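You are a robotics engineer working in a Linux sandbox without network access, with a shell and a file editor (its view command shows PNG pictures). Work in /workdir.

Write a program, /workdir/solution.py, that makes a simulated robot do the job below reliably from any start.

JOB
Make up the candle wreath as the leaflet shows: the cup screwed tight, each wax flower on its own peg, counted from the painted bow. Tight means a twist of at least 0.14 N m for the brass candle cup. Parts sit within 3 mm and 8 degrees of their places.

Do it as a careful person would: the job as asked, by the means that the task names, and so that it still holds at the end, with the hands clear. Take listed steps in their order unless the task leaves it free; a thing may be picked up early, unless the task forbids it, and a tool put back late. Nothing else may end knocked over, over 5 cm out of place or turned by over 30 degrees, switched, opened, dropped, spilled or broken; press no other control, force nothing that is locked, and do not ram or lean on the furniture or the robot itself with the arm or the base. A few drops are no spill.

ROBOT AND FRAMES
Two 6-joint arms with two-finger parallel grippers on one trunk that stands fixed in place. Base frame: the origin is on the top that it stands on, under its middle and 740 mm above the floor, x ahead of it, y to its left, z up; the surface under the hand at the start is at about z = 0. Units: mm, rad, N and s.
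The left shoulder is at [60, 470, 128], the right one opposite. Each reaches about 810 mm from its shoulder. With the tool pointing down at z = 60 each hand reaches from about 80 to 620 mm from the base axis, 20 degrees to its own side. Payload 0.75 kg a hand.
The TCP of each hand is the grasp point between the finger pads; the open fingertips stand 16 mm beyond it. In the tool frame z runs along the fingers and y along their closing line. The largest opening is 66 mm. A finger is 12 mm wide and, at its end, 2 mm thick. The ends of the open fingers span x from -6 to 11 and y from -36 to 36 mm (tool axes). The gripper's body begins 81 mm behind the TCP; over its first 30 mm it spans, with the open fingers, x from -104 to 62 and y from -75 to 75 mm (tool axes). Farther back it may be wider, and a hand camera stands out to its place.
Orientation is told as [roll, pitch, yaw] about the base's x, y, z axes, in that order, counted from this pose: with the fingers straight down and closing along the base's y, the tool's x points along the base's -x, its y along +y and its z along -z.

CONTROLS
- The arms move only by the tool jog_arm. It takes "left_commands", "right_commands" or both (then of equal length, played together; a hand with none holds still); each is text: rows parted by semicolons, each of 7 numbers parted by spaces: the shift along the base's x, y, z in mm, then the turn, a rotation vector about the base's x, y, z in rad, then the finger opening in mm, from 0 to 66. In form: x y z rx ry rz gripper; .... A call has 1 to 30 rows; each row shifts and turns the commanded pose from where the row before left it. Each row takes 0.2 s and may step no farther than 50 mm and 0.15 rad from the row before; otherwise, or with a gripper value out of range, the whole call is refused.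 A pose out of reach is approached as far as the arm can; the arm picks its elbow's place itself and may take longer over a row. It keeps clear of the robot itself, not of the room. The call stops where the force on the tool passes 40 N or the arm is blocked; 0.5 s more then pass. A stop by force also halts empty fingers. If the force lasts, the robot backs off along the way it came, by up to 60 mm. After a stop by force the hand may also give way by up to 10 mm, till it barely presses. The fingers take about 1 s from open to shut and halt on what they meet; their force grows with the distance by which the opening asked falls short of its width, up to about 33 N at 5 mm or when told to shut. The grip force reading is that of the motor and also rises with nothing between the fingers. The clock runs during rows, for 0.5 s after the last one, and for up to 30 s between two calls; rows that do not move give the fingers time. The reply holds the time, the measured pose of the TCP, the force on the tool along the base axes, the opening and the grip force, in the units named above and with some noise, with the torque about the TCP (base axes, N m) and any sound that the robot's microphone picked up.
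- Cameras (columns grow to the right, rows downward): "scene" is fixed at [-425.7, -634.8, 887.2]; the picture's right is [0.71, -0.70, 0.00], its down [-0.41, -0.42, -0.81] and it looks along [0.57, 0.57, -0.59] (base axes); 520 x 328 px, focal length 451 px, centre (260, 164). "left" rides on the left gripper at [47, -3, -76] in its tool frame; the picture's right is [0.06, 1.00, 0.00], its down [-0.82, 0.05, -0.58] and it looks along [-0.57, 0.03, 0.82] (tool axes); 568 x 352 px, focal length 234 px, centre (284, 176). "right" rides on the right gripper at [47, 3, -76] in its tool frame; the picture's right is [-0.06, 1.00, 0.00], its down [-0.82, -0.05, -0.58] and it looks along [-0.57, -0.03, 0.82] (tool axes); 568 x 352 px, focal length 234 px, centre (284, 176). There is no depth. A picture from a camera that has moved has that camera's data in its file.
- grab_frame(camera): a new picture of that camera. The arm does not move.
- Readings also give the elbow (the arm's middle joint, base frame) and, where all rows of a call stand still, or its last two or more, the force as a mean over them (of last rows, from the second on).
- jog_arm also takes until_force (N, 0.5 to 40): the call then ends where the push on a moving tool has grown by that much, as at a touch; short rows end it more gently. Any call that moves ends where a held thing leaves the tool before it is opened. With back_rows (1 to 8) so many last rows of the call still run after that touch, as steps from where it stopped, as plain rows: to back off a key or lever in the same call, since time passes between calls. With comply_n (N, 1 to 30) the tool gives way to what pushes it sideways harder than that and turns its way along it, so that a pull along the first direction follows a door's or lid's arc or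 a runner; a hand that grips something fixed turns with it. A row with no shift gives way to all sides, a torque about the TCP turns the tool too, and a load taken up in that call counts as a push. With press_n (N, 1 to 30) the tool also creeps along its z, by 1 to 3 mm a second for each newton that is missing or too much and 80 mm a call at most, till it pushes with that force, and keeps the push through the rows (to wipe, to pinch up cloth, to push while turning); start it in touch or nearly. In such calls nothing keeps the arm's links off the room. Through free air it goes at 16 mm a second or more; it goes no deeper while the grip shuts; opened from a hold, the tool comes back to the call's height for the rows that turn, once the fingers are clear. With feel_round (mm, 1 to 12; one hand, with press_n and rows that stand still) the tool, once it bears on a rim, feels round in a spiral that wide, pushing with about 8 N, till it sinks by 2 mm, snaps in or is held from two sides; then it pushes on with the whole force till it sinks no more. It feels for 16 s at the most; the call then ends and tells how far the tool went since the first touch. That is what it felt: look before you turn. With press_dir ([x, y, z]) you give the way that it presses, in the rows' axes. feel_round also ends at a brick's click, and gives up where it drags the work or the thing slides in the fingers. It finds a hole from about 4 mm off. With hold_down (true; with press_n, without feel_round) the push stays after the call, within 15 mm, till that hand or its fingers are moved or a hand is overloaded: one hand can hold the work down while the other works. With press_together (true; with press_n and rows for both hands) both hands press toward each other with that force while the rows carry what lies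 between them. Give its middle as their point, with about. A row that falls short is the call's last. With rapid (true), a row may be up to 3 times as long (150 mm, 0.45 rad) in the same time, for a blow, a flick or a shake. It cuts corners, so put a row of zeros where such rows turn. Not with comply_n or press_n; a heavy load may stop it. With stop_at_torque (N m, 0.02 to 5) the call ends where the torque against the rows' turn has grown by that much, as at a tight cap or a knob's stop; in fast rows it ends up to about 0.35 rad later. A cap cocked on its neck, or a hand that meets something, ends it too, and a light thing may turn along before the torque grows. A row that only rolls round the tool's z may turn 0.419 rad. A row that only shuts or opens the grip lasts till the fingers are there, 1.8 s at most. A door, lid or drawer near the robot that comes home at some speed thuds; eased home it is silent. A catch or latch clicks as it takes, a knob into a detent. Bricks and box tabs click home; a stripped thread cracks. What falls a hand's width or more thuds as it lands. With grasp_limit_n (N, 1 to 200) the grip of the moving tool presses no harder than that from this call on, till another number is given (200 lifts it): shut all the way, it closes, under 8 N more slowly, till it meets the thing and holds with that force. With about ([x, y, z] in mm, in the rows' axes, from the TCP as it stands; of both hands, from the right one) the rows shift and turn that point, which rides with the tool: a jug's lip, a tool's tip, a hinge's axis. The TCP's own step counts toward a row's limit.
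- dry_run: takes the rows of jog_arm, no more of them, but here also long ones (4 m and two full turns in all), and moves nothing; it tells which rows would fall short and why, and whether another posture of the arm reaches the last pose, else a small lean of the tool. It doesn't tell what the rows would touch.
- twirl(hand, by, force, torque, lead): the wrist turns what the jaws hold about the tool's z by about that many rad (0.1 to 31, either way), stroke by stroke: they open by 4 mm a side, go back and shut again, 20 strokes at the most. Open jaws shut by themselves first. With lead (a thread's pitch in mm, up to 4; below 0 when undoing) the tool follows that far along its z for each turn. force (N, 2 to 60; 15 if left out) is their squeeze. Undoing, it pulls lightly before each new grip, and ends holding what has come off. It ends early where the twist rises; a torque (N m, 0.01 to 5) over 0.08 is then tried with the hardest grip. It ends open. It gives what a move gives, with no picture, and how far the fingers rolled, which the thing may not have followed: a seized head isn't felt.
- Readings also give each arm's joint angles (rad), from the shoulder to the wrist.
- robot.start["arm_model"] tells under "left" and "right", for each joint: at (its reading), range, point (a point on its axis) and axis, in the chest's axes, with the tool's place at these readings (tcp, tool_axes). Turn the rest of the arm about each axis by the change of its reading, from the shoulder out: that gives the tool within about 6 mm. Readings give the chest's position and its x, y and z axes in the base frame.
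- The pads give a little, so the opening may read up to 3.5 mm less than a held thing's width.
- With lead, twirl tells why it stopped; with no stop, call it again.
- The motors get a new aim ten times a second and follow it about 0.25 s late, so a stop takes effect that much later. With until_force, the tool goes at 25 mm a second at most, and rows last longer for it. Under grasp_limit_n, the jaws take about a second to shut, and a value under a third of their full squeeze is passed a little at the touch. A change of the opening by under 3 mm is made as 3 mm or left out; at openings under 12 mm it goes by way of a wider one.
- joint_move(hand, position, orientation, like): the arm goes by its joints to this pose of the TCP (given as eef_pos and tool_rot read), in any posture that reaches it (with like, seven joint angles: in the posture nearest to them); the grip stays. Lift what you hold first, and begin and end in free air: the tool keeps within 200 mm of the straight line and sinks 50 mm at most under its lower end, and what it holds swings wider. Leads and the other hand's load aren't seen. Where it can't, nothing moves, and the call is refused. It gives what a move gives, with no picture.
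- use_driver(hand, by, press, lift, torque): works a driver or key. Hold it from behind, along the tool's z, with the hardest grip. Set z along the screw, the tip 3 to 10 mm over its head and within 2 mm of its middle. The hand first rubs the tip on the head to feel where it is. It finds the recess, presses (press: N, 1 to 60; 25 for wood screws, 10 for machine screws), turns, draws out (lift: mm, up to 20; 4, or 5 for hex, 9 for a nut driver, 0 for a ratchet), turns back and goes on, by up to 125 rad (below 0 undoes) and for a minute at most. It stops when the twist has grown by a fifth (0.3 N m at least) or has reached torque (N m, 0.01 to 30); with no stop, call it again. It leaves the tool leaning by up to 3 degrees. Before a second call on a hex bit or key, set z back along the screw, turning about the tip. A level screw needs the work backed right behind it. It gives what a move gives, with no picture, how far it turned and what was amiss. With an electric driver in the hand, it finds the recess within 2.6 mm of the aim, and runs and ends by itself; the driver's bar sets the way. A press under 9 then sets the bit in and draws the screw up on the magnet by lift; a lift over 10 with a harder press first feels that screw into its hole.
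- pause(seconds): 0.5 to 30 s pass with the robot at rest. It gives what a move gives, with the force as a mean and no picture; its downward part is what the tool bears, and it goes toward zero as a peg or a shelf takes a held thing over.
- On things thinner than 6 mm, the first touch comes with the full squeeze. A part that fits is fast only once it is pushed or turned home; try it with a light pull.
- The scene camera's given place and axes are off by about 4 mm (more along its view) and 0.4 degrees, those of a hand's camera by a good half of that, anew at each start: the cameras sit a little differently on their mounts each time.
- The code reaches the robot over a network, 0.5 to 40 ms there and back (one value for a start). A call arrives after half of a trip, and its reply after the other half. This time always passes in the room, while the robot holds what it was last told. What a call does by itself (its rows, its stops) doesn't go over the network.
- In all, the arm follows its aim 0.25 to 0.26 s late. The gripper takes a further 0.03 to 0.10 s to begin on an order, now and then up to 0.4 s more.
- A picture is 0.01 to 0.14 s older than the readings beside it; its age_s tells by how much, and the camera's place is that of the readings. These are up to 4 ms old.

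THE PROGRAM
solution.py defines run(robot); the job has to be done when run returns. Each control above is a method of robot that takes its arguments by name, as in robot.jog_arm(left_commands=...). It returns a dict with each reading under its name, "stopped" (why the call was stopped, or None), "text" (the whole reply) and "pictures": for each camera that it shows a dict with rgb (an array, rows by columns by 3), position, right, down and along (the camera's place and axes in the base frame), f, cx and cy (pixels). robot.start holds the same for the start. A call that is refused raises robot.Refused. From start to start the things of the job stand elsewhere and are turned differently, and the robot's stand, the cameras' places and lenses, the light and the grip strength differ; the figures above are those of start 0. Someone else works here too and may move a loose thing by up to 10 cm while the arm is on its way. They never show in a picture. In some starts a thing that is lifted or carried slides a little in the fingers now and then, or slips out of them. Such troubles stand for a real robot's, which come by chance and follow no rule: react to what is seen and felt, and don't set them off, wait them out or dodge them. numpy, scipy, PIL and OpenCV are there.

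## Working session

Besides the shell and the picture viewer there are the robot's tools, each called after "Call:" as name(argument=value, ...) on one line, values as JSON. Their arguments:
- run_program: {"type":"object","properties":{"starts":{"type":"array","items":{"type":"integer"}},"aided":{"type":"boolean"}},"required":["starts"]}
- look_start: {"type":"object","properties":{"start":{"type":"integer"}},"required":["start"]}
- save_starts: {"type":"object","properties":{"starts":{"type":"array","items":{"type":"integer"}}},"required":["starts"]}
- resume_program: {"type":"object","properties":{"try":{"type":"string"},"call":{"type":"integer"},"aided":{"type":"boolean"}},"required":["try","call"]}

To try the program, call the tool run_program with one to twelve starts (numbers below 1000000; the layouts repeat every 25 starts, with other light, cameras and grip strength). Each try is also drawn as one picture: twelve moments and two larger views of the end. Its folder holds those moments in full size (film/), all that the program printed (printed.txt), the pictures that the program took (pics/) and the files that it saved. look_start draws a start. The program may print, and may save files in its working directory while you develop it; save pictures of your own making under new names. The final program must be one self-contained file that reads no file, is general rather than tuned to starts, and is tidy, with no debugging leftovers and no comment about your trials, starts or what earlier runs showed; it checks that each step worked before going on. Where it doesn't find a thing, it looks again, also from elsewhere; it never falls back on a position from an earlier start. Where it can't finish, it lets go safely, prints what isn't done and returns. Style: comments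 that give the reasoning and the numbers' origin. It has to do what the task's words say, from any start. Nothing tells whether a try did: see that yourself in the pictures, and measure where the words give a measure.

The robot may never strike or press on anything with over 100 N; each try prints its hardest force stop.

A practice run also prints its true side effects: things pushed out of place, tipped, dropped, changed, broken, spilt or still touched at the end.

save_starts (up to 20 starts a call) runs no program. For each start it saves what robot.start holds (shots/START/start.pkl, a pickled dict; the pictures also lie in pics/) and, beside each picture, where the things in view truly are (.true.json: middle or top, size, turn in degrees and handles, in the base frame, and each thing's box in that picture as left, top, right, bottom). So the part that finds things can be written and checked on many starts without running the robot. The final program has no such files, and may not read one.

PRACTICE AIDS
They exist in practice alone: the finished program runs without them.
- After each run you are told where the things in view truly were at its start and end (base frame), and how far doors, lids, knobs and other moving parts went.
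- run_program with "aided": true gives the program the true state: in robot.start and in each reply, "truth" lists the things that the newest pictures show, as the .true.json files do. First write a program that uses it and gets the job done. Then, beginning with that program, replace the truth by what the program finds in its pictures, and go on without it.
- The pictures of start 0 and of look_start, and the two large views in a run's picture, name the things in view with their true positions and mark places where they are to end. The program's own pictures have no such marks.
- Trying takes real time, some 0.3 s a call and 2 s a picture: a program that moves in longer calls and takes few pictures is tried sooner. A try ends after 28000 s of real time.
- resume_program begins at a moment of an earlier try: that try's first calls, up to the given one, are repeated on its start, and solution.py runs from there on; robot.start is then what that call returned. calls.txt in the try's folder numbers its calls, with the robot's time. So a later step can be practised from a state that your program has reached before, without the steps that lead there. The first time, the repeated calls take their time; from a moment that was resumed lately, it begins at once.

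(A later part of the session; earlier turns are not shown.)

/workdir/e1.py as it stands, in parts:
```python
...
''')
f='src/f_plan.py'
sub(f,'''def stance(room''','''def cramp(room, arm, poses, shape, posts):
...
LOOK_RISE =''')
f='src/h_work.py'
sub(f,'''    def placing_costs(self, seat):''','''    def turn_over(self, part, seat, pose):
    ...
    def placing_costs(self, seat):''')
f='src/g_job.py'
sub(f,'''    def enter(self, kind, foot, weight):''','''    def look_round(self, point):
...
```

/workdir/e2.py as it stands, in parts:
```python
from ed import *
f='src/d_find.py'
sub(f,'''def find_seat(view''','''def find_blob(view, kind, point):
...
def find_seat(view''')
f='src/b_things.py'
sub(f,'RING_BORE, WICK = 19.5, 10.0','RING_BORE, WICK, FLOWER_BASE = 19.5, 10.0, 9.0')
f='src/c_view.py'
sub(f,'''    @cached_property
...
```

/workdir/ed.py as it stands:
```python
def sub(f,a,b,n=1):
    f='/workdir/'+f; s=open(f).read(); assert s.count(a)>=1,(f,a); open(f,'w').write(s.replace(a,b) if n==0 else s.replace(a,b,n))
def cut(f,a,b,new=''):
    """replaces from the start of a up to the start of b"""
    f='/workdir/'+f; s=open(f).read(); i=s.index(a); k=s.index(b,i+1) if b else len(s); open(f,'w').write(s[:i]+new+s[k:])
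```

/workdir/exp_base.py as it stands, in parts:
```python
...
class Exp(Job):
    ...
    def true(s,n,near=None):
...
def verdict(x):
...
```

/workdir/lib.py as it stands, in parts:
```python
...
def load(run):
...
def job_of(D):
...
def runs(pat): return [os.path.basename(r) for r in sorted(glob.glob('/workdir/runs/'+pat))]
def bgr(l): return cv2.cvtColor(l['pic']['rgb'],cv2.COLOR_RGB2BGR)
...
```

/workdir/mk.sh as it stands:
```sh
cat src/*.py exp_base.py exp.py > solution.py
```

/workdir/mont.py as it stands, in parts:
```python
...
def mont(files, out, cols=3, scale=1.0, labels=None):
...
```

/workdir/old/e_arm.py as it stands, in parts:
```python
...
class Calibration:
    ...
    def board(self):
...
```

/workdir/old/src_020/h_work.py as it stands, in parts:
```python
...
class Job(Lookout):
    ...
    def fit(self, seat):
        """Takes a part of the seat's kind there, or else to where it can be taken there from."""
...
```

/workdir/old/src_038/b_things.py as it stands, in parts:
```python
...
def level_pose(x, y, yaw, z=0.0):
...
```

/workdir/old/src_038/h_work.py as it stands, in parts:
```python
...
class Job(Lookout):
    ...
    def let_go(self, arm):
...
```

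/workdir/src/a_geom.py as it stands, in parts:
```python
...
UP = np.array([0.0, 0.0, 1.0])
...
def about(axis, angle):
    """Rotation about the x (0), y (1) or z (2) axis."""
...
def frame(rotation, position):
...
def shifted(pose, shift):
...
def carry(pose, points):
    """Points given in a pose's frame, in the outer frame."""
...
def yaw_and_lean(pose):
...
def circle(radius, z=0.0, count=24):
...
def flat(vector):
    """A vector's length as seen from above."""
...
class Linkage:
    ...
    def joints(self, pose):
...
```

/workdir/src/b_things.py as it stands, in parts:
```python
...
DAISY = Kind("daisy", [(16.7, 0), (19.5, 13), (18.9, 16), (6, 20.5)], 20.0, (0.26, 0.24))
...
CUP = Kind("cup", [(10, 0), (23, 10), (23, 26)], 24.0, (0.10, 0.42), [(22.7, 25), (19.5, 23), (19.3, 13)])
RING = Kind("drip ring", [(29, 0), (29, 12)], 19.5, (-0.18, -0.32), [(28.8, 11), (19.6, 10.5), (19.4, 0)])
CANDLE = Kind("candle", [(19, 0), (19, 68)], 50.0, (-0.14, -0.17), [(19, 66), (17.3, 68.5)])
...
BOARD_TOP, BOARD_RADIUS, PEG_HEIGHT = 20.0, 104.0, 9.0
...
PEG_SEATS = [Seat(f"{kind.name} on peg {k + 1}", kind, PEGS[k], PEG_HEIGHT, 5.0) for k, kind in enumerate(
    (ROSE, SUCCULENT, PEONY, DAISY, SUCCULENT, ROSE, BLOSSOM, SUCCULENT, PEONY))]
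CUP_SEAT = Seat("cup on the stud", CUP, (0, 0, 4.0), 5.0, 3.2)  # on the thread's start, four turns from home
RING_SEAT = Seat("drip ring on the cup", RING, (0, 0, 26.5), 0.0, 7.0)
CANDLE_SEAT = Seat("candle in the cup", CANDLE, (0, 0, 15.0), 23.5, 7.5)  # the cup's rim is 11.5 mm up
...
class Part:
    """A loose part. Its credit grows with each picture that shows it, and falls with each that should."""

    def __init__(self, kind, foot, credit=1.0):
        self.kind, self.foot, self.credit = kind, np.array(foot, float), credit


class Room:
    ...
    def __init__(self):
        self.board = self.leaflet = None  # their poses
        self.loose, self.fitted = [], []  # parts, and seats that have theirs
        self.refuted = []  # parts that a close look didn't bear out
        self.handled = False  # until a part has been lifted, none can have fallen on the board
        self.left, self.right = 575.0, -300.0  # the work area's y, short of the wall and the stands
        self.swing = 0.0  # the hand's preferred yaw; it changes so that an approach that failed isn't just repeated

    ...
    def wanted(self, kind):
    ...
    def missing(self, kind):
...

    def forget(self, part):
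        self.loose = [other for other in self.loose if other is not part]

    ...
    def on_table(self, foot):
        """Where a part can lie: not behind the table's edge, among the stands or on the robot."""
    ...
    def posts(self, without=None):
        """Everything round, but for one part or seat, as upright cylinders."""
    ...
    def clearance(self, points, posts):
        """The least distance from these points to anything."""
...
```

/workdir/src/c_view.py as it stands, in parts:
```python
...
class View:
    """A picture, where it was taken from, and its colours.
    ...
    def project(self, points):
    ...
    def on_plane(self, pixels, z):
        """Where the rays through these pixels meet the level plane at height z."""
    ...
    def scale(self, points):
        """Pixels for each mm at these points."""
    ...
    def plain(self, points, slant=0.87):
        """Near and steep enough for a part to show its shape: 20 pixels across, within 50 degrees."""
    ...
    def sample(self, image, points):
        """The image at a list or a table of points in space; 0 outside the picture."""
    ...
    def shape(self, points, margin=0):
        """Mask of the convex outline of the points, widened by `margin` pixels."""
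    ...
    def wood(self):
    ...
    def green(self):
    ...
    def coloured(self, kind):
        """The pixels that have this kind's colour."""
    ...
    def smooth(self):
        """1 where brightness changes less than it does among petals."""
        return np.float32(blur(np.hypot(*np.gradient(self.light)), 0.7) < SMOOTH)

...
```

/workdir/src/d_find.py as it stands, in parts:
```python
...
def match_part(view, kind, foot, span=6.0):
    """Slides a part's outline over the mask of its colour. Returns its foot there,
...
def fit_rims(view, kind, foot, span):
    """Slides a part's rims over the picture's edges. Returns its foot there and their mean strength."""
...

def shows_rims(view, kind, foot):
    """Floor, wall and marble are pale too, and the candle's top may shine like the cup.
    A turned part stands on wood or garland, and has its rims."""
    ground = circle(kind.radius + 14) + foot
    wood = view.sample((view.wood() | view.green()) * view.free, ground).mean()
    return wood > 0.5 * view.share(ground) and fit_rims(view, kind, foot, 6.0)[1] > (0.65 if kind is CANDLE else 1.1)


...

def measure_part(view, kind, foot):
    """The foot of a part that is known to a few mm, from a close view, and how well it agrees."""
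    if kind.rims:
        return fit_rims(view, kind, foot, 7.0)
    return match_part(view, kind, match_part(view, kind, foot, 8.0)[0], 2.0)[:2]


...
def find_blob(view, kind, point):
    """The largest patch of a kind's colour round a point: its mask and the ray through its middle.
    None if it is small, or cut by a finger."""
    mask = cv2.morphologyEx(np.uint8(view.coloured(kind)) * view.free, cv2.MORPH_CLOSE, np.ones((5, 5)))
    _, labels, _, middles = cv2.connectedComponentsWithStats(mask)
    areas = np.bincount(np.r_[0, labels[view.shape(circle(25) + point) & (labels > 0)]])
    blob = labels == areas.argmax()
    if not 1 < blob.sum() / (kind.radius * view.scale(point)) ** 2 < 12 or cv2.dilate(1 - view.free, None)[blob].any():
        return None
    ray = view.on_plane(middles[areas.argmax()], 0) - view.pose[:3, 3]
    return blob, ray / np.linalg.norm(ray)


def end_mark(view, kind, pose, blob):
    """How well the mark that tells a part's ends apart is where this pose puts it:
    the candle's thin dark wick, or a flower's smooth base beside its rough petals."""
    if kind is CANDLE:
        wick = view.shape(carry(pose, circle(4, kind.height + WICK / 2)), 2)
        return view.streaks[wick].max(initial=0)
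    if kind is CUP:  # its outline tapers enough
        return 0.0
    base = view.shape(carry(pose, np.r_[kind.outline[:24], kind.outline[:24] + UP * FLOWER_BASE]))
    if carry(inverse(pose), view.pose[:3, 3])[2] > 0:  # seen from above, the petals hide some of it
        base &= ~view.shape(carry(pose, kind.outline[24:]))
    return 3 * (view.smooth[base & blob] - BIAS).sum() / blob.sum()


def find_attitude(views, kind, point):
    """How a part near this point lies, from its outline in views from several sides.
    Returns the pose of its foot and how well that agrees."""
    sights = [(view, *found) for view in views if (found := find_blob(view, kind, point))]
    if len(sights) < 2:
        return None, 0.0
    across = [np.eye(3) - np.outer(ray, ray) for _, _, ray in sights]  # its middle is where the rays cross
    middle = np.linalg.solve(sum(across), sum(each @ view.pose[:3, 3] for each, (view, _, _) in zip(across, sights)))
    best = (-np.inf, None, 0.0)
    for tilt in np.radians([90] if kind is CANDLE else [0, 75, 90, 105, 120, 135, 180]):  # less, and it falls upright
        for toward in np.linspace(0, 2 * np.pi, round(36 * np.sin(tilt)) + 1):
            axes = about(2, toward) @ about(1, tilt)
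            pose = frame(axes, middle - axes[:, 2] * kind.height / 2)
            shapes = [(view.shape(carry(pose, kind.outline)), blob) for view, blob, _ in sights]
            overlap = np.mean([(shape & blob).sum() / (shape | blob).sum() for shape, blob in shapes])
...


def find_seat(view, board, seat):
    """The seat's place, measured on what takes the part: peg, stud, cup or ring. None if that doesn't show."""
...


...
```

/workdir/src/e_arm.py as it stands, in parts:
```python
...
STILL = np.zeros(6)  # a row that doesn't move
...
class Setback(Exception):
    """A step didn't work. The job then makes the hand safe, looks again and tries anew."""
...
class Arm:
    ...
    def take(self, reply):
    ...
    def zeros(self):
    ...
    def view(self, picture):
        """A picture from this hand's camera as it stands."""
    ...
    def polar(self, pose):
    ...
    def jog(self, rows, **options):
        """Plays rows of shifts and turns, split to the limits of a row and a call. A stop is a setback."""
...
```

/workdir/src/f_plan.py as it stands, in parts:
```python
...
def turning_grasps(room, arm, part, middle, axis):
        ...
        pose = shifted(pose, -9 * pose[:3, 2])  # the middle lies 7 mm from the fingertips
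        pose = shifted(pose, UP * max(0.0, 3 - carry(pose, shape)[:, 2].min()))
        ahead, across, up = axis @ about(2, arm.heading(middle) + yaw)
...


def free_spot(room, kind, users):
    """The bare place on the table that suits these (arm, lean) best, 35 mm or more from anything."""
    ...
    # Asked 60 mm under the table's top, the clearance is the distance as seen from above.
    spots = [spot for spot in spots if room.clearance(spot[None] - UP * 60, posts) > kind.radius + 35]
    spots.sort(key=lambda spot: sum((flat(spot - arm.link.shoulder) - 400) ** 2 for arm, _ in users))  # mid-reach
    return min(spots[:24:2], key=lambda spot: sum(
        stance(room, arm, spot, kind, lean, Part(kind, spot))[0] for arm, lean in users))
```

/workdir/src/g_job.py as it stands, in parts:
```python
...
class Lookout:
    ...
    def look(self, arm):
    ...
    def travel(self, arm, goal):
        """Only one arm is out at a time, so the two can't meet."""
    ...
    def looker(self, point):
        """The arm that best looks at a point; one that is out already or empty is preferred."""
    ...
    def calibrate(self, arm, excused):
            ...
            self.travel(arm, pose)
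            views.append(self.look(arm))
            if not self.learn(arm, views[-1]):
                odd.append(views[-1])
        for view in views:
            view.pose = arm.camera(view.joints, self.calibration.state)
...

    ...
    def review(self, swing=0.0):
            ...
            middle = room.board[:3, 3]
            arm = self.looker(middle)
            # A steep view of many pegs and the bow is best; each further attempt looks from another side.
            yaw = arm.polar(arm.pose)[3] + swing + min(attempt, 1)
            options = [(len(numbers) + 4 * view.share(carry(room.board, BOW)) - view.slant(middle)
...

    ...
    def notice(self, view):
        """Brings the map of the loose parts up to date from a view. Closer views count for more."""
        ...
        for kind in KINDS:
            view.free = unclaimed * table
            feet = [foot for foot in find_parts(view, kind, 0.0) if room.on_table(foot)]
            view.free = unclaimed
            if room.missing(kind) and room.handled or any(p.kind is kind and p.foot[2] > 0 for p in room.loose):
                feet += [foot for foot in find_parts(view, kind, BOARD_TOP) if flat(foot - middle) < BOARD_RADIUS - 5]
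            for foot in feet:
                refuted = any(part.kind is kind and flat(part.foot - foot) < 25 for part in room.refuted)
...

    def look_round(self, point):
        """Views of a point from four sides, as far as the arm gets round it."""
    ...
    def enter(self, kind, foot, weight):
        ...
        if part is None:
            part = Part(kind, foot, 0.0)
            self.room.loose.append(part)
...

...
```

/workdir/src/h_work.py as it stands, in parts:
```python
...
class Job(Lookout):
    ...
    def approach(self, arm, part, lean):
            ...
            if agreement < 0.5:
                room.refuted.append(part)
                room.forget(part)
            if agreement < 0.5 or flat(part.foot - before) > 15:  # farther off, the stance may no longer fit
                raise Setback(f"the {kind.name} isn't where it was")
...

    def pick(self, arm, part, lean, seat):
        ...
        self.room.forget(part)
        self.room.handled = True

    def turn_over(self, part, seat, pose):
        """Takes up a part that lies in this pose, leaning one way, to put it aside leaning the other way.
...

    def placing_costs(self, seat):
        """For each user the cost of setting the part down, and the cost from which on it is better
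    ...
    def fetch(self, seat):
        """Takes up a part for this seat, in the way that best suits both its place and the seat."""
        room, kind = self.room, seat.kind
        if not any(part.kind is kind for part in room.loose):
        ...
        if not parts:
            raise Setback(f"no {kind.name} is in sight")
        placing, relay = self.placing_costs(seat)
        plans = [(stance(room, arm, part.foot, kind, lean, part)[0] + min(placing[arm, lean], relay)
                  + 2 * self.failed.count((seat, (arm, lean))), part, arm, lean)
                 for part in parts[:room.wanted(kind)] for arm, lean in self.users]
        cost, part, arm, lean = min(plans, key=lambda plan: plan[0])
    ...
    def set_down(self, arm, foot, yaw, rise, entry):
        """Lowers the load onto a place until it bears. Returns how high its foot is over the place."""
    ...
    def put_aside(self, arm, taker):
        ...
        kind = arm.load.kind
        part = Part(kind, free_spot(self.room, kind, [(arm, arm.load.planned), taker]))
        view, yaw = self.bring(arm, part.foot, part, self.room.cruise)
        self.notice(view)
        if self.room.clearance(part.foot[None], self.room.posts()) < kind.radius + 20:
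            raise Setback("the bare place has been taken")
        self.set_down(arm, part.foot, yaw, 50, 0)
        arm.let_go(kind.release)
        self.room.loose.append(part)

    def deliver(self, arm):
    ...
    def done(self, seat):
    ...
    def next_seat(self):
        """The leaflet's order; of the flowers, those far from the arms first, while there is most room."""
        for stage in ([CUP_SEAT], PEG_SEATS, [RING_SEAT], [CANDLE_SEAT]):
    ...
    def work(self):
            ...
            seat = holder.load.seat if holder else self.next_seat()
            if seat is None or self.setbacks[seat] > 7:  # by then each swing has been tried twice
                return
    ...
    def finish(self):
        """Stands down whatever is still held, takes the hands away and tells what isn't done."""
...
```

```bash
cd /workdir; cat > e3.py <<'E'
from ed import *
f='src/c_view.py'
sub(f,'< SMOOTH)','< 0.03)')
f='src/d_find.py'
sub(f,'- BIAS)','- 0.2)')
cut(f,'def shows_rims(','def measure_part(','''def on_wood(view, foot, radius):
    """Floor, wall and marble are pale too, but they haven't wood or garland round them."""
    ground = circle(radius) + foot
    return view.sample((view.wood() | view.green()) * view.free, ground).mean() > 0.5 * view.share(ground)


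def shows_rims(view, kind, foot):
    """Colour alone doesn't tell a turned part; the candle's top may even shine like the cup."""
    least = 0.65 if kind is CANDLE else 1.1
    return on_wood(view, foot, kind.radius + 14) and fit_rims(view, kind, foot, 6.0)[1] > least


def find_parts(view, kind, z, fallen=False):
    """The feet of the parts of this kind that clearly stand at height z in this view. A flower is found
    however it lies. If a turned part may have `fallen` over, a patch of its colour and size will do."""
    _, _, stats, middles = cv2.connectedComponentsWithStats(np.uint8(view.coloured(kind)) * view.free)
    least, feet = 0.8 if kind in (RING, CANDLE) else 0.6, []  # many things are pale
    for area, middle in zip(stats[1:, cv2.CC_STAT_AREA], middles[1:]):
        face, lying = (view.on_plane(middle, z + height) for height in (kind.face, kind.radius))
        size = area / (np.pi * (kind.radius * view.scale(face)) ** 2)
        if view.plain(face) and 0.2 < size < 4:
            foot = match_part(view, kind, np.r_[face[:2], z], 16.0)[0]
            foot, agreement, share = match_part(view, kind, foot)
            if share > 0.6 and agreement > least and (not kind.rims or shows_rims(view, kind, foot)):
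                feet.append(foot)
            elif fallen and kind.rims and size > 0.6 and on_wood(view, lying, 50):
                feet.append(np.r_[lying[:2], z])
    return feet


''')
cut(f,'def find_attitude(','def find_seat(','''def find_attitude(views, kind, foot):
    """How a part lies that may have fallen at this place, from views all round it.
    Returns its pose (z along its axis, from its foot) and the overlap of outline and patch."""
    standing = [any(flat(found - foot) < 25 for found in find_parts(view, kind, foot[2])) for view in views]
    if kind.rims and sum(standing) > len(views) / 3:
        return level_pose(*foot[:2], 0, foot[2]), 1.0
    sights = [(view, *found) for view in views if (found := find_blob(view, kind, foot + UP * 15))]
    if len(sights) < 2:
        return None, 0.0
    across = [np.eye(3) - np.outer(ray, ray) for _, _, ray in sights]  # its middle is where the rays cross
    middle = np.linalg.solve(sum(across), sum(each @ view.pose[:3, 3] for each, (view, _, _) in zip(across, sights)))
    # The candle can't stand on its wick, and the others fall back upright from less than 70 degrees.
    tilts, fits = [90] if kind is CANDLE else [75, 90, 105, 120, 135, 180] + ([] if kind.rims else [0]), []
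    for tilt in np.radians(tilts):
        for toward in np.linspace(0, 2 * np.pi, round(36 * np.sin(tilt)) + 1):
            axes = about(2, toward) @ about(1, tilt)
            pose = frame(axes, middle - axes[:, 2] * kind.height / 2)
            shapes = [(view.shape(carry(pose, kind.outline)), blob) for view, blob, _ in sights]
            overlap = np.mean([(shape & blob).sum() / (shape | blob).sum() for shape, blob in shapes])
            mark = np.mean([end_mark(view, kind, pose, blob) for view, blob, _ in sights])
            fits.append((overlap + mark, pose, overlap))
    _, pose, overlap = max(fits, key=lambda fit: fit[0])
    return shifted(pose, UP * (foot[2] - carry(pose, kind.outline)[:, 2].min())), overlap


''')
sub(f,'''    if kind is CUP:  # its outline tapers enough
''','''    if kind.rims:  # the cup's outline tapers enough, and the ring's ends are alike
''')
f='src/b_things.py'
sub(f,'''    """A loose part. Its credit grows with each picture that shows it, and falls with each that should."""

    def __init__(self, kind, foot, credit=1.0):
        self.kind, self.foot, self.credit = kind, np.array(foot, float), credit
''','''    """A loose part. Its credit grows with each picture that shows it, and falls with each that should.
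    `upright` is False for one that may have fallen, until a look all round it has cleared that up."""

    def __init__(self, kind, foot, credit=1.0, upright=True):
        self.kind, self.foot, self.credit, self.upright = kind, np.array(foot, float), credit, upright
''')
sub(f,'''        self.handled = False  # until a part has been lifted, none can have fallen on the board
''','''        self.handled = set()  # the kinds that have been lifted; no others can have fallen
''')
sub(f,'''    def forget(self, part):
''','''    def astray(self, kind):
        """True if a part of this kind may have fallen, and isn't known to be upright."""
        standing = sum(part.kind is kind and part.upright for part in self.loose)
        return kind in self.handled and self.wanted(kind) > standing

    def refute(self, part):
        self.refuted.append(part)
        self.forget(part)

    def forget(self, part):
''')
f='src/f_plan.py'
sub(f,"max(0.0, 3 - carry(pose, shape)[:, 2].min())","max(0.0, part.foot[2] + 3 - carry(pose, shape)[:, 2].min())")
f='src/g_job.py'
sub(f,'''            view.free = unclaimed * table
            feet = [foot for foot in find_parts(view, kind, 0.0) if room.on_table(foot)]
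            view.free = unclaimed
            if room.missing(kind) and room.handled or any(p.kind is kind and p.foot[2] > 0 for p in room.loose):
                feet += [foot for foot in find_parts(view, kind, BOARD_TOP) if flat(foot - middle) < BOARD_RADIUS - 5]
''','''            view.free, astray = unclaimed * table, room.astray(kind)
            feet = [foot for foot in find_parts(view, kind, 0.0, astray) if room.on_table(foot)]
            view.free = unclaimed
            if astray or any(part.kind is kind and part.foot[2] > 0 for part in room.loose):
                feet += [foot for foot in find_parts(view, kind, BOARD_TOP, astray)
                         if flat(foot - middle) < BOARD_RADIUS - 5]
''')
sub(f,"part = Part(kind, foot, 0.0)","part = Part(kind, foot, 0.0, upright=kind not in self.room.handled)")
sub(f,'''            views.append(self.look(arm))
        return views
''','''            views.append(self.look(arm))
            self.notice(views[-1])
        return views
''')
sub(f,'''            arm = self.looker(middle)
            # A steep view of many pegs and the bow is best; each further attempt looks from another side.
''','''            arm = self.looker(middle) if attempt < 4 else self.arms[attempt // 2 % 2]
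            # A steep view of many pegs and the bow is best. Further attempts look from other sides, and with both arms.
''')
f='src/h_work.py'
sub(f,'''                room.refuted.append(part)
                room.forget(part)
''','''                room.refute(part)
''')
sub(f,"self.room.handled = True","self.room.handled.add(kind)")
sub(f,'''    def placing_costs(self, seat):''','''    def set_up(self, part, seat):
        """Finds out how a part lies that may have fallen, and turns it unless it is upright."""
        self.scene = part.foot
        pose, overlap = find_attitude(self.look_round(part.foot + UP * 15), part.kind, part.foot)
        if overlap < 0.55:  # a true fit has 0.7 to 0.95
            self.room.refute(part)
        if part not in self.room.loose:
            raise Setback(f"the {part.kind.name} isn't where it was")
        part.upright = pose[2, 2] > 0.9
        if not part.upright:
            print(f"{seat.name}: the {part.kind.name} has fallen over")
            self.setbacks[seat] += 1
            self.turn_over(part, seat, pose)

    def placing_costs(self, seat):''')
sub(f,'''            raise Setback(f"no {kind.name} is in sight")
''','''            raise Setback(f"no {kind.name} is in sight")
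        doubted, parts = ([part for part in parts if part.upright == upright] for upright in (False, True))
        if doubted and room.astray(kind):
            return self.set_up(doubted[0], seat)
''')
sub(f,'''                  + 2 * self.failed.count((seat, (arm, lean))), part, arm, lean)
''','''                  + 2 * self.failed.count((seat, (arm, lean))) - 5 * (part.foot[2] > 0), part, arm, lean)
''')
sub(f,'''        """Takes up a part for this seat, in the way that best suits both its place and the seat."""''','''        """Takes up a part for this seat, in the way that best suits both its place and the seat.
        One that has fallen on the board is preferred, for it is in the others' way."""''')
sub(f,'''        part = Part(kind, free_spot(self.room, kind, [(arm, arm.load.planned), taker]))
''','''        part = Part(kind, free_spot(self.room, kind, [(arm, arm.load.planned), taker]), upright=arm.load.tries > 0)
''')
sub(f,'''        if self.room.clearance(part.foot[None], self.room.posts()) < kind.radius + 20:
            raise Setback("the bare place has been taken")
        self.set_down(arm, part.foot, yaw, 50, 0)
''','''        if self.room.clearance(part.foot[None], self.room.posts()) < kind.radius + 20:
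            raise Setback("the bare place has been taken")
        if self.set_down(arm, part.foot, yaw, 50, 0) > 12:  # more than the errors of arm and grasp together
            self.room.loose.append(Part(DAISY, part.foot, upright=False))
            raise Setback("something lies on the bare place")
''')
cut(f,'''        """The leaflet's order; of the flowers''','''        return None
''','''        """The leaflet's order. Of the flowers, one that has fallen on the board is first,
        and else those far from the arms, while there is most room."""
        fallen = [part.kind for part in self.room.loose if part.foot[2] > 0]
        for stage in ([CUP_SEAT], PEG_SEATS, [RING_SEAT], [CANDLE_SEAT]):
            left = [seat for seat in stage if not self.done(seat)]
            if left:
                return max(left, key=lambda seat: (3 * (seat.kind in fallen) - self.setbacks[seat], min(
                    flat(self.room.foot(seat) - arm.link.shoulder) for arm in self.arms)))
''')
sub(f,'''self.setbacks[seat] > 7:  # by then each swing has been tried twice''','''self.setbacks[seat] > 11:  # by then each swing has been tried three times''')
E
python3 e3.py; grep -n "def put_aside" -A16 src/h_work.py
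```

```text
222:    def put_aside(self, arm, taker):
223-        """Stands the load on a bare place, where `taker` (arm, lean) can take it up."""
224-        kind = arm.load.kind
225-        part = Part(kind, free_spot(self.room, kind, [(arm, arm.load.planned), taker]), upright=arm.load.tries > 0)
226-        view, yaw = self.bring(arm, part.foot, part, self.room.cruise)
227-        self.notice(view)
228-        if self.room.clearance(part.foot[None], self.room.posts()) < kind.radius + 20:
229-            raise Setback("the bare place has been taken")
230-        if self.set_down(arm, part.foot, yaw, 50, 0) > 12:  # more than the errors of arm and grasp together
231-            self.room.loose.append(Part(DAISY, part.foot, upright=False))
232-            raise Setback("something lies on the bare place")
233-        arm.let_go(kind.release)
234-        self.room.loose.append(part)
235-
236-    def deliver(self, arm):
237-        """Takes the load to its seat, or else to where it can be taken there from."""
238-        load = arm.load
```

```bash
cd /workdir; python3 - <<'E'
from ed import *
f='src/h_work.py'
cut(f,'''        if self.room.clearance(part.foot[None], self.room.posts()) < kind.radius + 20:''','''        arm.let_go(kind.release)
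        self.room.loose.append(part)''','''        if (self.room.clearance(part.foot[None], self.room.posts()) < kind.radius + 20
                or self.set_down(arm, part.foot, yaw, 50, 0) > 12):  # more than the errors of arm and grasp
            self.room.barred.append(part.foot)
            raise Setback("the bare place has been taken")
''')
sub('src/b_things.py','''        self.handled = set()''','''        self.barred = []  # places that seemed bare, and weren't
        self.handled = set()''')
sub('src/f_plan.py','''    spots = [spot for spot in spots if room.clearance(spot[None] - UP * 60, posts) > kind.radius + 35]
''','''    spots = [spot for spot in spots if room.clearance(spot[None] - UP * 60, posts) > kind.radius + 35
             and all(flat(spot - place) > 70 for place in room.barred)]
''')
from lib import *
D=load('042_start203'); last=None
for i,l in enumerate(D['log']):
    d=[(tuple(np.round(p[1][:2]).astype(int)),round(float(p[2]),1)) for p in l['loose'] if p[0]=='daisy']
    t=[t for t in l['truth'] or [] if t['name'].endswith('daisy')]
    s=str(d).replace('np.int64','')
    if s!=last and i>55: print(i,l['tag'],s,t and (t[0]['centre'],t[0]['tilt']))
    last=s
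E
cat > exp.py <<'E'
def experiment(x):
    rng=np.random.default_rng(int(abs(x.robot.start['left_eef_pos'][0])*10)+SEED); x.extra=[]; room=x.room
    todo=[CUP_SEAT,RING_SEAT,CANDLE_SEAT]+[PEG_SEATS[k] for k in rng.permutation(9)[:4]]
    deliver,set_up=x.deliver,x.set_up
    def dropping(a):
        seat=a.load.seat
        if seat not in todo or not a.load.tries: return deliver(a)
        todo.remove(seat); p=a.pose[:3,3]; b=room.board[:3,3]
        goal=p+(b-p)*rng.uniform(0.1,0.7); pose=frame(a.pose[:3,:3],np.r_[goal[:2],room.cruise+a.load.kind.grip+15])
        x.travel(a,pose); axis=a.pose[:3,1]*(1 if rng.random()<0.5 else -1)
        if a.link.joints(a.pose)[4]>1.3 and abs(a.polar(a.pose)[3])<1: axis=-a.pose[:3,1]
        a.jog([np.r_[0,0,0,axis*0.13]]*6); a.opening=66; a.jog([STILL]); a.take(x.robot.pause(seconds=1)); a.jog([np.r_[0,0,0,-axis*0.13]]*6)
        raise Setback('DROP')
    def examining(part,seat):
        i=len(x.log); x.tag='exam'; foot=part.foot.copy()
        try: set_up(part,seat)
        finally:
            x.tag=''; t=x.true(part.kind.name,part.foot)
            x.extra.append(dict(kind=part.kind.name,views=list(range(i,len(x.log))),foot=part.foot.copy(),axis=None,truth=t))
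            a=[a for a in x.arms if a.load]
            print('[',t and int(t['tilt']),'B'*int(part.foot[2]>0),'up' if part.upright else 'turn %.1f>%.1f'%(yaw_and_lean(a[0].pose)[1],a[0].load.lean) if a else '?',']')
    x.deliver,x.set_up=dropping,examining
    try: x.work()
    finally: x.finish()
    verdict(x)
SEED=0
_print=print
def print(*a,**k):
    s=' '.join(map(str,a)); LOG.write(s+'\n')
    if 'fallen over' in s: return
    if ': ' in s and not s.startswith('Not'): s=s[:3]+s.split(':')[0][-1]+':'+s.split(': ',1)[1].replace('the ','')[:34]
    _print(s,end='; ')
E
sh mk.sh
```

```text
58  [] ([267.0, 129.0, 109.0], 84)
59 exam [(((250), (50)), 1.0)] ([250.0, 51.0, 19.0], 84)
63  [] ([267.0, 124.0, 110.0], 168)
64 exam [(((250), (50)), 1.0)] ([251.0, 54.0, 10.0], 180)
73 exam [] ([251.0, 54.0, 10.0], 180)
```

Call:
run_program(starts=[501,506,511,516], aided=true)

```text
start 501: the program ran to its end; ended at 310 s after 178 calls; force stops 0; side effects: none; picture: runs/043_start501/film.png
truly, at the start (base frame, mm): wreath board middle [272.0, 52.0, 15.0], turned -98.0 degrees; wreath rose middle [320.0, 316.0, 20.0], turned 145.0 degrees; wreath succulent middle [34.0, -188.0, 15.0], turned -150.0 degrees; wreath peony middle [345.0, -358.0, 16.0], turned 94.0 degrees; wreath daisy middle [356.0, 226.0, 10.0], turned 39.0 degrees; wreath succulent middle [277.0, 414.0, 15.0], turned -156.0 degrees; wreath rose middle [260.0, -200.0, 20.0], turned 79.0 degrees; wreath succulent middle [114.0, 83.0, 15.0], turned 107.0 degrees; wreath peony middle [236.0, 253.0, 16.0], turned 69.0 degrees; pillar candle middle [167.0, -127.0, 39.0], turned -8.0 degrees; china drip ring middle [423.0, 435.0, 6.0], turned 177.0 degrees; brass candle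 cup middle [343.0, -131.0, 13.0], turned 13.0 degrees; candle wreath leaflet middle [529.0, 135.0, 133.0], turned -97.0 degrees; tall upright middle [365.0, -537.0, 107.0], turned -90.0 degrees; short upright middle [315.0, -537.0, 65.0], turned -90.0 degrees; tall upright middle [365.0, -593.0, 107.0], turned -90.0 degrees
truly, at the end (base frame, mm): wreath board middle [272.0, 52.0, 15.0], turned -98.0 degrees; wreath rose middle [320.0, 316.0, 20.0], turned 145.0 degrees; wreath succulent middle [34.0, -188.0, 15.0], turned -150.0 degrees; wreath peony middle [345.0, -358.0, 16.0], turned 94.0 degrees; wreath daisy middle [356.0, 226.0, 10.0], turned 39.0 degrees; wreath succulent middle [277.0, 414.0, 15.0], turned -156.0 degrees; wreath rose middle [260.0, -200.0, 20.0], turned 79.0 degrees; wreath blossom middle [72.0, 148.0, 12.0], turned -50.0 degrees; wreath succulent middle [114.0, 83.0, 15.0], turned 107.0 degrees; wreath peony middle [236.0, 253.0, 16.0], turned 69.0 degrees; pillar candle middle [167.0, -127.0, 39.0], turned -8.0 degrees; china drip ring middle [423.0, 435.0, 6.0], turned 177.0 degrees; brass candle cup middle [299.0, 24.0, 33.0], turned 9.0 degrees; tall upright middle [365.0, -537.0, 107.0], turned -90.0 degrees; short upright middle [315.0, -537.0, 65.0], turned -90.0 degrees; tall upright middle [365.0, -593.0, 107.0], turned -90.0 degrees
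cupd:cup isn't where it was; cupd:DROP; [ 0  ? ]; cupd:cup isn't where it was; [ 0 B up ]; cupd:no hand can take cup to its seat; cupd:no hand can take cup to its seat; cupd:no hand can take cup to its seat; cupd:no hand can take cup to its seat; cupd:no hand can take cup to its seat; [ 0 B up ]; cupd:no hand can take cup to its seat; cupd:no hand can take cup to its seat; [ 0 B up ]; cupd:no hand can take cup to its seat; cupd:no hand can take cup to its seat; Not done: cup on the stud; rose on peg 1; succulent on peg 2; peony on peg 3; daisy on peg 4; succulent on peg 5; rose on peg 6; blossom on peg 7; succulent on peg 8; peony on peg 9; drip ring on the cup; candle in the cup; VERDICT off 411.7 z 46.0 tilt 0 ['cup on the stud', 'rose on peg 1', 'succulent on peg 2'];

start 506: the program ran to its end; ended at 2234 s after 1451 calls; force stops 1, the hardest at 40 N; side effects: none; picture: runs/043_start506/film.png
truly, at the start (base frame, mm): wreath board middle [277.0, -28.0, 15.0], turned 79.0 degrees; wreath rose middle [40.0, 136.0, 20.0], turned -56.0 degrees; wreath succulent middle [286.0, -397.0, 15.0], turned -113.0 degrees; wreath peony middle [41.0, -255.0, 16.0], turned 158.0 degrees; wreath daisy middle [226.0, 310.0, 10.0], turned -94.0 degrees; wreath succulent middle [135.0, 280.0, 15.0], turned -66.0 degrees; wreath rose middle [444.0, -70.0, 20.0], turned -71.0 degrees; wreath blossom middle [214.0, 206.0, 12.0], turned 116.0 degrees; wreath succulent middle [439.0, -207.0, 15.0], turned -112.0 degrees; wreath peony middle [435.0, 344.0, 16.0], turned -122.0 degrees; pillar candle middle [336.0, -255.0, 39.0], turned -165.0 degrees; china drip ring middle [344.0, 212.0, 6.0], turned 85.0 degrees; brass candle cup middle [127.0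, -224.0, 13.0], turned -170.0 degrees; candle wreath leaflet middle [590.0, -33.0, 133.0], turned -91.0 degrees; tall upright middle [415.0, -587.0, 107.0], turned -90.0 degrees; short upright middle [365.0, -587.0, 65.0], turned -90.0 degrees
truly, at the end (base frame, mm): wreath board middle [277.0, -29.0, 15.0], turned 79.0 degrees; wreath rose middle [346.0, 6.0, 40.0], turned -104.0 degrees; wreath succulent middle [284.0, -105.0, 35.0], turned -91.0 degrees; wreath peony middle [327.0, -87.0, 36.0], turned 116.0 degrees; wreath daisy middle [224.0, 27.0, 30.0], turned -103.0 degrees; wreath succulent middle [202.0, -14.0, 35.0], turned -51.0 degrees; wreath rose middle [207.0, -60.0, 40.0], turned 46.0 degrees; wreath blossom middle [238.0, -95.0, 32.0], turned 113.0 degrees; wreath succulent middle [313.0, 39.0, 35.0], turned -55.0 degrees; wreath peony middle [267.0, 47.0, 36.0], turned 172.0 degrees; pillar candle middle [277.0, -28.0, 73.0], turned 101.0 degrees; china drip ring middle [277.0, -28.0, 52.0], turned 64.0 degrees; brass candle cup middle [277.0, -29.0, 33.0], turned -4.0 degrees; candle wreath leaflet middle [590.0, -33.0, 133.0], turned -91.0 degrees
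cupd:DROP; [ 50  turn -0.6>0.9 ]; [ 180  turn -0.6>0.9 ]; [ 0  ? ]; cupd:cup isn't where it was; [ 0  up ]; ros1:rose isn't where it was; suc2:DROP; [ 132  turn -0.6>0.9 ]; peo3:DROP; [ 0  up ]; [ 180  turn 0.9>-0.6 ]; blo7:DROP; [ 99  turn 0.3>-0.6 ]; [ 48  ? ]; suc5:right hand didn't get where it was; [ 0  up ]; [ 104  turn -0.3>0.9 ]; suc5:DROP; [ 0  up ]; [ 0  up ]; drip:DROP; [ 0  up ]; canp:DROP; [ 180  up ]; canp:stopped in row 1 (right hand): for; [ 132  ? ]; canp:candle isn't where it was; [ 132  turn -0.0>0.9 ]; [ 90  ? ]; canp:candle isn't where it was; [ 90  turn -0.6>0.9 ]; [ 0  up ]; The wreath is made up.; VERDICT off 1.0 z 0.5 tilt 0 [];

start 511: the program ran to its end; ended at 2543 s after 1510 calls; force stops 0; side effects: none; picture: runs/043_start511/film.png
truly, at the start (base frame, mm): wreath board middle [416.0, 21.0, 15.0], turned 4.0 degrees; wreath rose middle [238.0, 200.0, 20.0], turned -153.0 degrees; wreath succulent middle [114.0, -99.0, 15.0], turned -85.0 degrees; wreath peony middle [201.0, 19.0, 16.0], turned -140.0 degrees; wreath daisy middle [303.0, 263.0, 10.0], turned -97.0 degrees; wreath succulent middle [385.0, 304.0, 15.0], turned -74.0 degrees; wreath rose middle [458.0, -262.0, 20.0], turned -172.0 degrees; wreath blossom middle [130.0, 208.0, 12.0], turned 88.0 degrees; wreath succulent middle [489.0, -147.0, 15.0], turned -174.0 degrees; wreath peony middle [372.0, 175.0, 16.0], turned 8.0 degrees; pillar candle middle [260.0, -206.0, 39.0], turned 20.0 degrees; china drip ring middle [548.0, 347.0, 6.0], turned 49.0 degrees; brass candle cup middle [386.0, -163.0, 13.0], turned 123.0 degrees; candle wreath leaflet middle [645.0, 53.0, 133.0], turned -90.0 degrees; tall upright middle [465.0, -537.0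, 107.0], turned -90.0 degrees; short upright middle [415.0, -537.0, 65.0], turned -90.0 degrees
truly, at the end (base frame, mm): wreath board middle [419.0, 20.0, 15.0], turned -20.0 degrees; wreath rose middle [399.0, 95.0, 40.0], turned -136.0 degrees; wreath succulent middle [342.0, 26.0, 35.0], turned 143.0 degrees; wreath peony middle [93.0, 47.0, 20.0], turned 116.0 degrees; wreath daisy middle [483.0, 63.0, 30.0], turned 3.0 degrees; wreath succulent middle [446.0, 93.0, 35.0], turned 0.0 degrees; wreath rose middle [442.0, -53.0, 40.0], turned -10.0 degrees; wreath blossom middle [360.0, 69.0, 32.0], turned 177.0 degrees; wreath succulent middle [480.0, -25.0, 35.0], turned -164.0 degrees; wreath peony middle [373.0, 178.0, 16.0], turned 6.0 degrees; pillar candle middle [260.0, -206.0, 39.0], turned 20.0 degrees; china drip ring middle [548.0, 347.0, 6.0], turned 49.0 degrees; brass candle cup middle [419.0, 20.0, 33.0], turned 108.0 degrees; tall upright middle [465.0, -537.0, 107.0], turned -90.0 degrees; short upright middle [415.0, -537.0, 65.0], turned -90.0 degrees; header sign middle [290.0, -550.0, 31.0], turned -90.0 degrees
cupd:cup isn't where it was; cupd:DROP; cupd:right hand didn't get where it was; [ 60  turn -0.6>0.7 ]; [ 0  ? ]; cupd:cup isn't where it was; [ 0  ? ]; cupd:cup isn't where it was; [ 0  up ]; cupd:left hand didn't get where it was ; peo3:DROP; dai4:DROP; [ 132  turn 0.9>-0.6 ]; suc8:DROP; [ 132  turn -0.6>0.9 ]; [ 180  turn -0.3>0.9 ]; [ 99  turn 0.3>0.9 ]; [ 180  turn -0.6>0.9 ]; [ 180  ? ]; peo3:peony isn't where it was; [ 180  turn 0.9>-0.6 ]; [ 180  turn -0.6>0.9 ]; [ 99  turn -0.6>0.9 ]; [ 99  ? ]; peo3:fingers met something on their way; [ 76  turn 0.9>-0.5 ]; [ 99  ? ]; peo9:fingers met something on their way; [ 0  up ];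 [ 0  up ]; [ 99  ? ]; peo3:fingers met something on their way; [ 99  ? ]; peo9:fingers met something on their way; [ 99  ? ]; peo3:fingers met something on their way; [ 99  ? ]; peo9:fingers met something on their way; [ 99  ? ]; peo3:fingers met something on their way; [ 99  ? ]; peo9:fingers met something on their way; [ 99  ? ]; peo3:fingers met something on their way; [ 99  ? ]; peo9:fingers met something on their way; Not done: peony on peg 3; peony on peg 9; drip ring on the cup; candle in the cup; VERDICT off 351.5 z 46.0 tilt 0 ['peony on peg 3', 'peony on peg 9', 'drip ring on the cup'];

start 516: the program ran to its end; ended at 5013 s after 2499 calls; force stops 0; side effects: none; picture: runs/043_start516/film.png
truly, at the start (base frame, mm): wreath board middle [310.0, 10.0, 15.0], turned -90.0 degrees; wreath rose middle [145.0, 109.0, 20.0], turned 52.0 degrees; wreath succulent middle [281.0, -274.0, 15.0], turned -156.0 degrees; wreath peony middle [239.0, -196.0, 16.0], turned -81.0 degrees; wreath daisy middle [307.0, 375.0, 10.0], turned -173.0 degrees; wreath succulent middle [467.0, 155.0, 15.0], turned 10.0 degrees; wreath rose middle [425.0, -173.0, 20.0], turned 6.0 degrees; wreath blossom middle [137.0, -43.0, 12.0], turned -39.0 degrees; wreath succulent middle [74.0, -48.0, 15.0], turned -176.0 degrees; wreath peony middle [322.0, 187.0, 16.0], turned -115.0 degrees; pillar candle middle [354.0, -282.0, 39.0], turned 161.0 degrees; china drip ring middle [188.0, 359.0, 6.0], turned 66.0 degrees; brass candle cup middle [9.0, -165.0, 13.0], turned 65.0 degrees; candle wreath leaflet middle [607.0, 72.0, 133.0], turned -92.0 degrees
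truly, at the end (base frame, mm): wreath board middle [310.0, 9.0, 15.0], turned -90.0 degrees; wreath rose middle [-38.0, 188.0, 19.0], turned -163.0 degrees; wreath succulent middle [288.0, -64.0, 35.0], turned -118.0 degrees; wreath peony middle [335.0, -63.0, 36.0], turned -81.0 degrees; wreath daisy middle [372.0, -36.0, 30.0], turned -168.0 degrees; wreath rose middle [250.0, -38.0, 40.0], turned 167.0 degrees; wreath blossom middle [336.0, 81.0, 32.0], turned 33.0 degrees; wreath succulent middle [289.0, 82.0, 35.0], turned -101.0 degrees; wreath peony middle [249.0, 57.0, 36.0], turned -134.0 degrees; pillar candle middle [354.0, -282.0, 39.0], turned 161.0 degrees; china drip ring middle [188.0, 359.0, 6.0], turned 66.0 degrees; brass candle cup middle [310.0, 9.0, 33.0], turned 131.0 degrees; short upright middle [365.0, -587.0, 65.0], turned -90.0 degrees; header sign middle [240.0, -600.0, 31.0], turned -90.0 degrees; tall upright middle [415.0, -643.0, 107.0], turned -90.0 degrees; short upright middle [365.0, -643.0, 65.0], turned -90.0 degrees
cupd:DROP; [ 0  up ]; cupd:stopped in row 6 (right hand): hel; [ 0  up ]; suc5:DROP; suc5:left hand didn't get where it was ; ros6:DROP; ros1:DROP; [ 99  ? ]; suc2:succulent isn't where it was; [ 96  turn -0.6>0.9 ]; [ 0  up ]; suc2:DROP; [ 99  ? ]; suc5:there is no room round fallen succ; ros6:no rose is in sight; [ 99  turn 0.6>-0.6 ]; ros6:no rose is in sight; [ 0  up ]; suc5:no succulent is in sight; ros6:no rose is in sight; suc5:no succulent is in sight; ros6:no rose is in sight; suc5:no succulent is in sight; ros6:no rose is in sight; suc5:no succulent is in sight; ros6:no rose is in sight; suc5:no succulent is in sight; ros6:no rose is in sight; suc5:no succulent is in sight; ros6:no rose is in sight; suc5:no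 succulent is in sight; ros6:no rose is in sight; suc5:no succulent is in sight; ros6:no rose is in sight; Not done: succulent on peg 5; rose on peg 6; drip ring on the cup; candle in the cup; VERDICT off 370.7 z 46.0 tilt 0 ['succulent on peg 5', 'rose on peg 6', 'drip ring on the cup'];
```

```bash
cd /workdir; for r in 506 511 516; do echo == $r; grep -B2 "didn't get where\|stopped in row 1 " runs/043_start$r/log.txt | grep -v "^--" | cut -c1-210 | grep -v "^      j" | head -8; done; grep -B6 "fingers met" runs/043_start511/log.txt | tail -7 | cut -c1-200; cat > t_ex2.py <<'E'
from lib import *
I=[];L=[]
for a in sys.argv[1:]:
    r,ks=a.split(':'); D=load('0'+r if '_' in r else runs('04*_start'+r)[-1]); j=job_of(D)
    for n in map(int,ks.split(',')):
        e=D['extra'][n]; t=e['truth']
        for i in (e['views']+[None]*4)[:4]:
            if i is None: I.append(np.zeros((120,120,3),np.uint8)); L.append(''); continue
            l=D['log'][i]; v=View(l['pic'],l['pose']); c=e['foot']+UP*15; p=v.project(c); s=v.scale(c); w=int(140*s)
            I.append(cv2.resize(cv2.getRectSubPix(bgr(l),(w,w),tuple(map(float,p))),(120,120),interpolation=cv2.INTER_CUBIC)); L.append(f"{r} {n} {t and t['tilt']}")
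mont(I,'v/a.png',12,1,labels=L)
E
python3 - <<'E'
from lib import *
for r in runs('043*'):
    D=pickle.load(open(f'runs/{r}/log.pkl','rb'))
    print(r[-3:],' '.join(f"{n}:{e['kind'][:3]}{e['truth'] and e['truth']['tilt']}@{e['truth'] and int(flat(e['foot']-e['truth']['centre']))}" for n,e in enumerate(D['extra'])))
E
```

```text
== 506
[ 48  ? ]
succulent on peg 5: the right hand didn't get where it was sent
   # 1281 jog_arm 1954.7 stopped in row 1 (right hand): the force on the tool passed its limit at 40 N (the readings are from after the stop); the commanded pose is now the measured one ['stops so far: 1, the h
candle in the cup: stopped in row 1 (right hand): the force on the tool passed its limit at 40 N (the readings are from after the stop); the commanded pose is now the measured one
== 511
cup on the stud: DROP
cup on the stud: the right hand didn't get where it was sent
   # 360 jog_arm 731.9 None ['left hand out of reach, approached as far as the arm can: row 22 (row 22: the arm is stretched; short by 2.0 mm and 0.122 rad)']
cup on the stud: the left hand didn't get where it was sent
== 516
   # 271 jog_arm 474.0 None ['left hand out of reach, approached as far as the arm can: row 13 (row 13: joint 5 at its end (1 is at the shoulder); short by 12.0 mm and 0.07 rad)']
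succulent on peg 5: the left hand didn't get where it was sent
      j 3 3 asked [-0.3 -0.1 -0.1] got [ 0.  -0.1 -0.2] z 37.3 dq [-1  0  0  2  0 -2] F [0 2 3] w 65.9
   # 1505 jog_arm 2532.8 None ["right hand out of reach, approached as far as the arm can: row 1 (row 1: the arm would meet the robot's body; short by 0.0 mm and 0.0 rad)"]
      j 3 3 asked [-0.3 -0.  -0.1] got [-0.1 -0.1 -0.3] z 37.0 dq [ 0  0  2  0 -2 -1] F [0 2 2] w 65.9
   # 1506 jog_arm 2533.5 None ["right hand out of reach, approached as far as the arm can: row 1 (row 1: the arm would meet the robot's body; short by 0.0 mm and 0.0 rad)"]
      j 3 3 asked [-0.2  0.1 -0.1] got [-0.3  0.  -0.2] z 36.8 dq [1 0 0 0 0 1] F [0 2 2] w 65.9
[ 99  ? ]
peony on peg 9: the fingers met something on their way down to the peony
501 0:cup0@190 1:cup0@8 2:cup0@8 3:cup0@7
506 0:cup50@8 1:cup180@2 2:cup0@38 3:cup0@1 4:suc132@10 5:peo0@6 6:suc180@4 7:suc99@8 8:suc48@106 9:suc0@6 10:blo104@3 11:blo0@4 12:suc0@2 13:dri0@4 14:can180@7 15:can132@448 16:can132@29 17:can90@65 18:can90@17 19:can0@5
511 0:cup60@8 1:cup0@524 2:cup0@329 3:cup0@6 4:peo132@10 5:peo132@2 6:dai180@6 7:peo99@11 8:suc180@4 9:peo180@34 10:dai180@7 11:peo180@7 12:suc99@10 13:peo99@10 14:dai76@6 15:peo99@11 16:suc0@6 17:dai0@8 18:peo99@11 19:peo99@6 20:peo99@11 21:peo99@10 22:peo99@11 23:peo99@11 24:peo99@11 25:peo99@11
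516 0:cup0@8 1:cup0@8 2:suc99@15 3:ros96@10 4:ros0@5 5:suc99@2 6:suc99@2 7:suc0@8
```

```bash
cd /workdir; python3 t_ex2.py 501:0 506:2,8,14,15,17 511:1,2,4,5,7,9 516:2,5,6; grep -B4 "didn't get where" runs/043_start506/log.txt | cut -c1-170 | tail -5;  grep -B3 "right hand didn't get where" runs/043_start511/log.txt | cut -c1-170
```

```text
   # 789 jog_arm 1248.1 None ["right hand out of reach, approached as far as the arm can: row 15 (row 15: the arm would meet the robot's body; short by 1.0 mm and 0.122 r
   # 790 jog_arm 1248.8 None ["right hand out of reach, approached as far as the arm can: row 1 (row 1: the arm would meet the robot's body; short by 2.0 mm and 0.122 rad
      j45 - asked [-34.2  38.4 124.6] got [-11.9 -29.2 192.1] z 214.9 dq [ -19  -67 -658  459 1041  249] F [ 1 -8 -4] w 65.7
[ 48  ? ]
succulent on peg 5: the right hand didn't get where it was sent
      j 6 - asked [0. 0. 0.] got [ -4.5  14.7 -10.5] z 96.3 dq [-256 -428  887  748 -699 -237] F [12  8  1] w 65.9
cup on the stud: DROP
      j13 - asked [-106.2  -39.7   87.6] got [-110.5  -37.8   99.7] z 218.6 dq [ 429 -241   19 -807  410 1483] F [ -5 -10  -5] w 65.9
cup on the stud: the right hand didn't get where it was sent
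```

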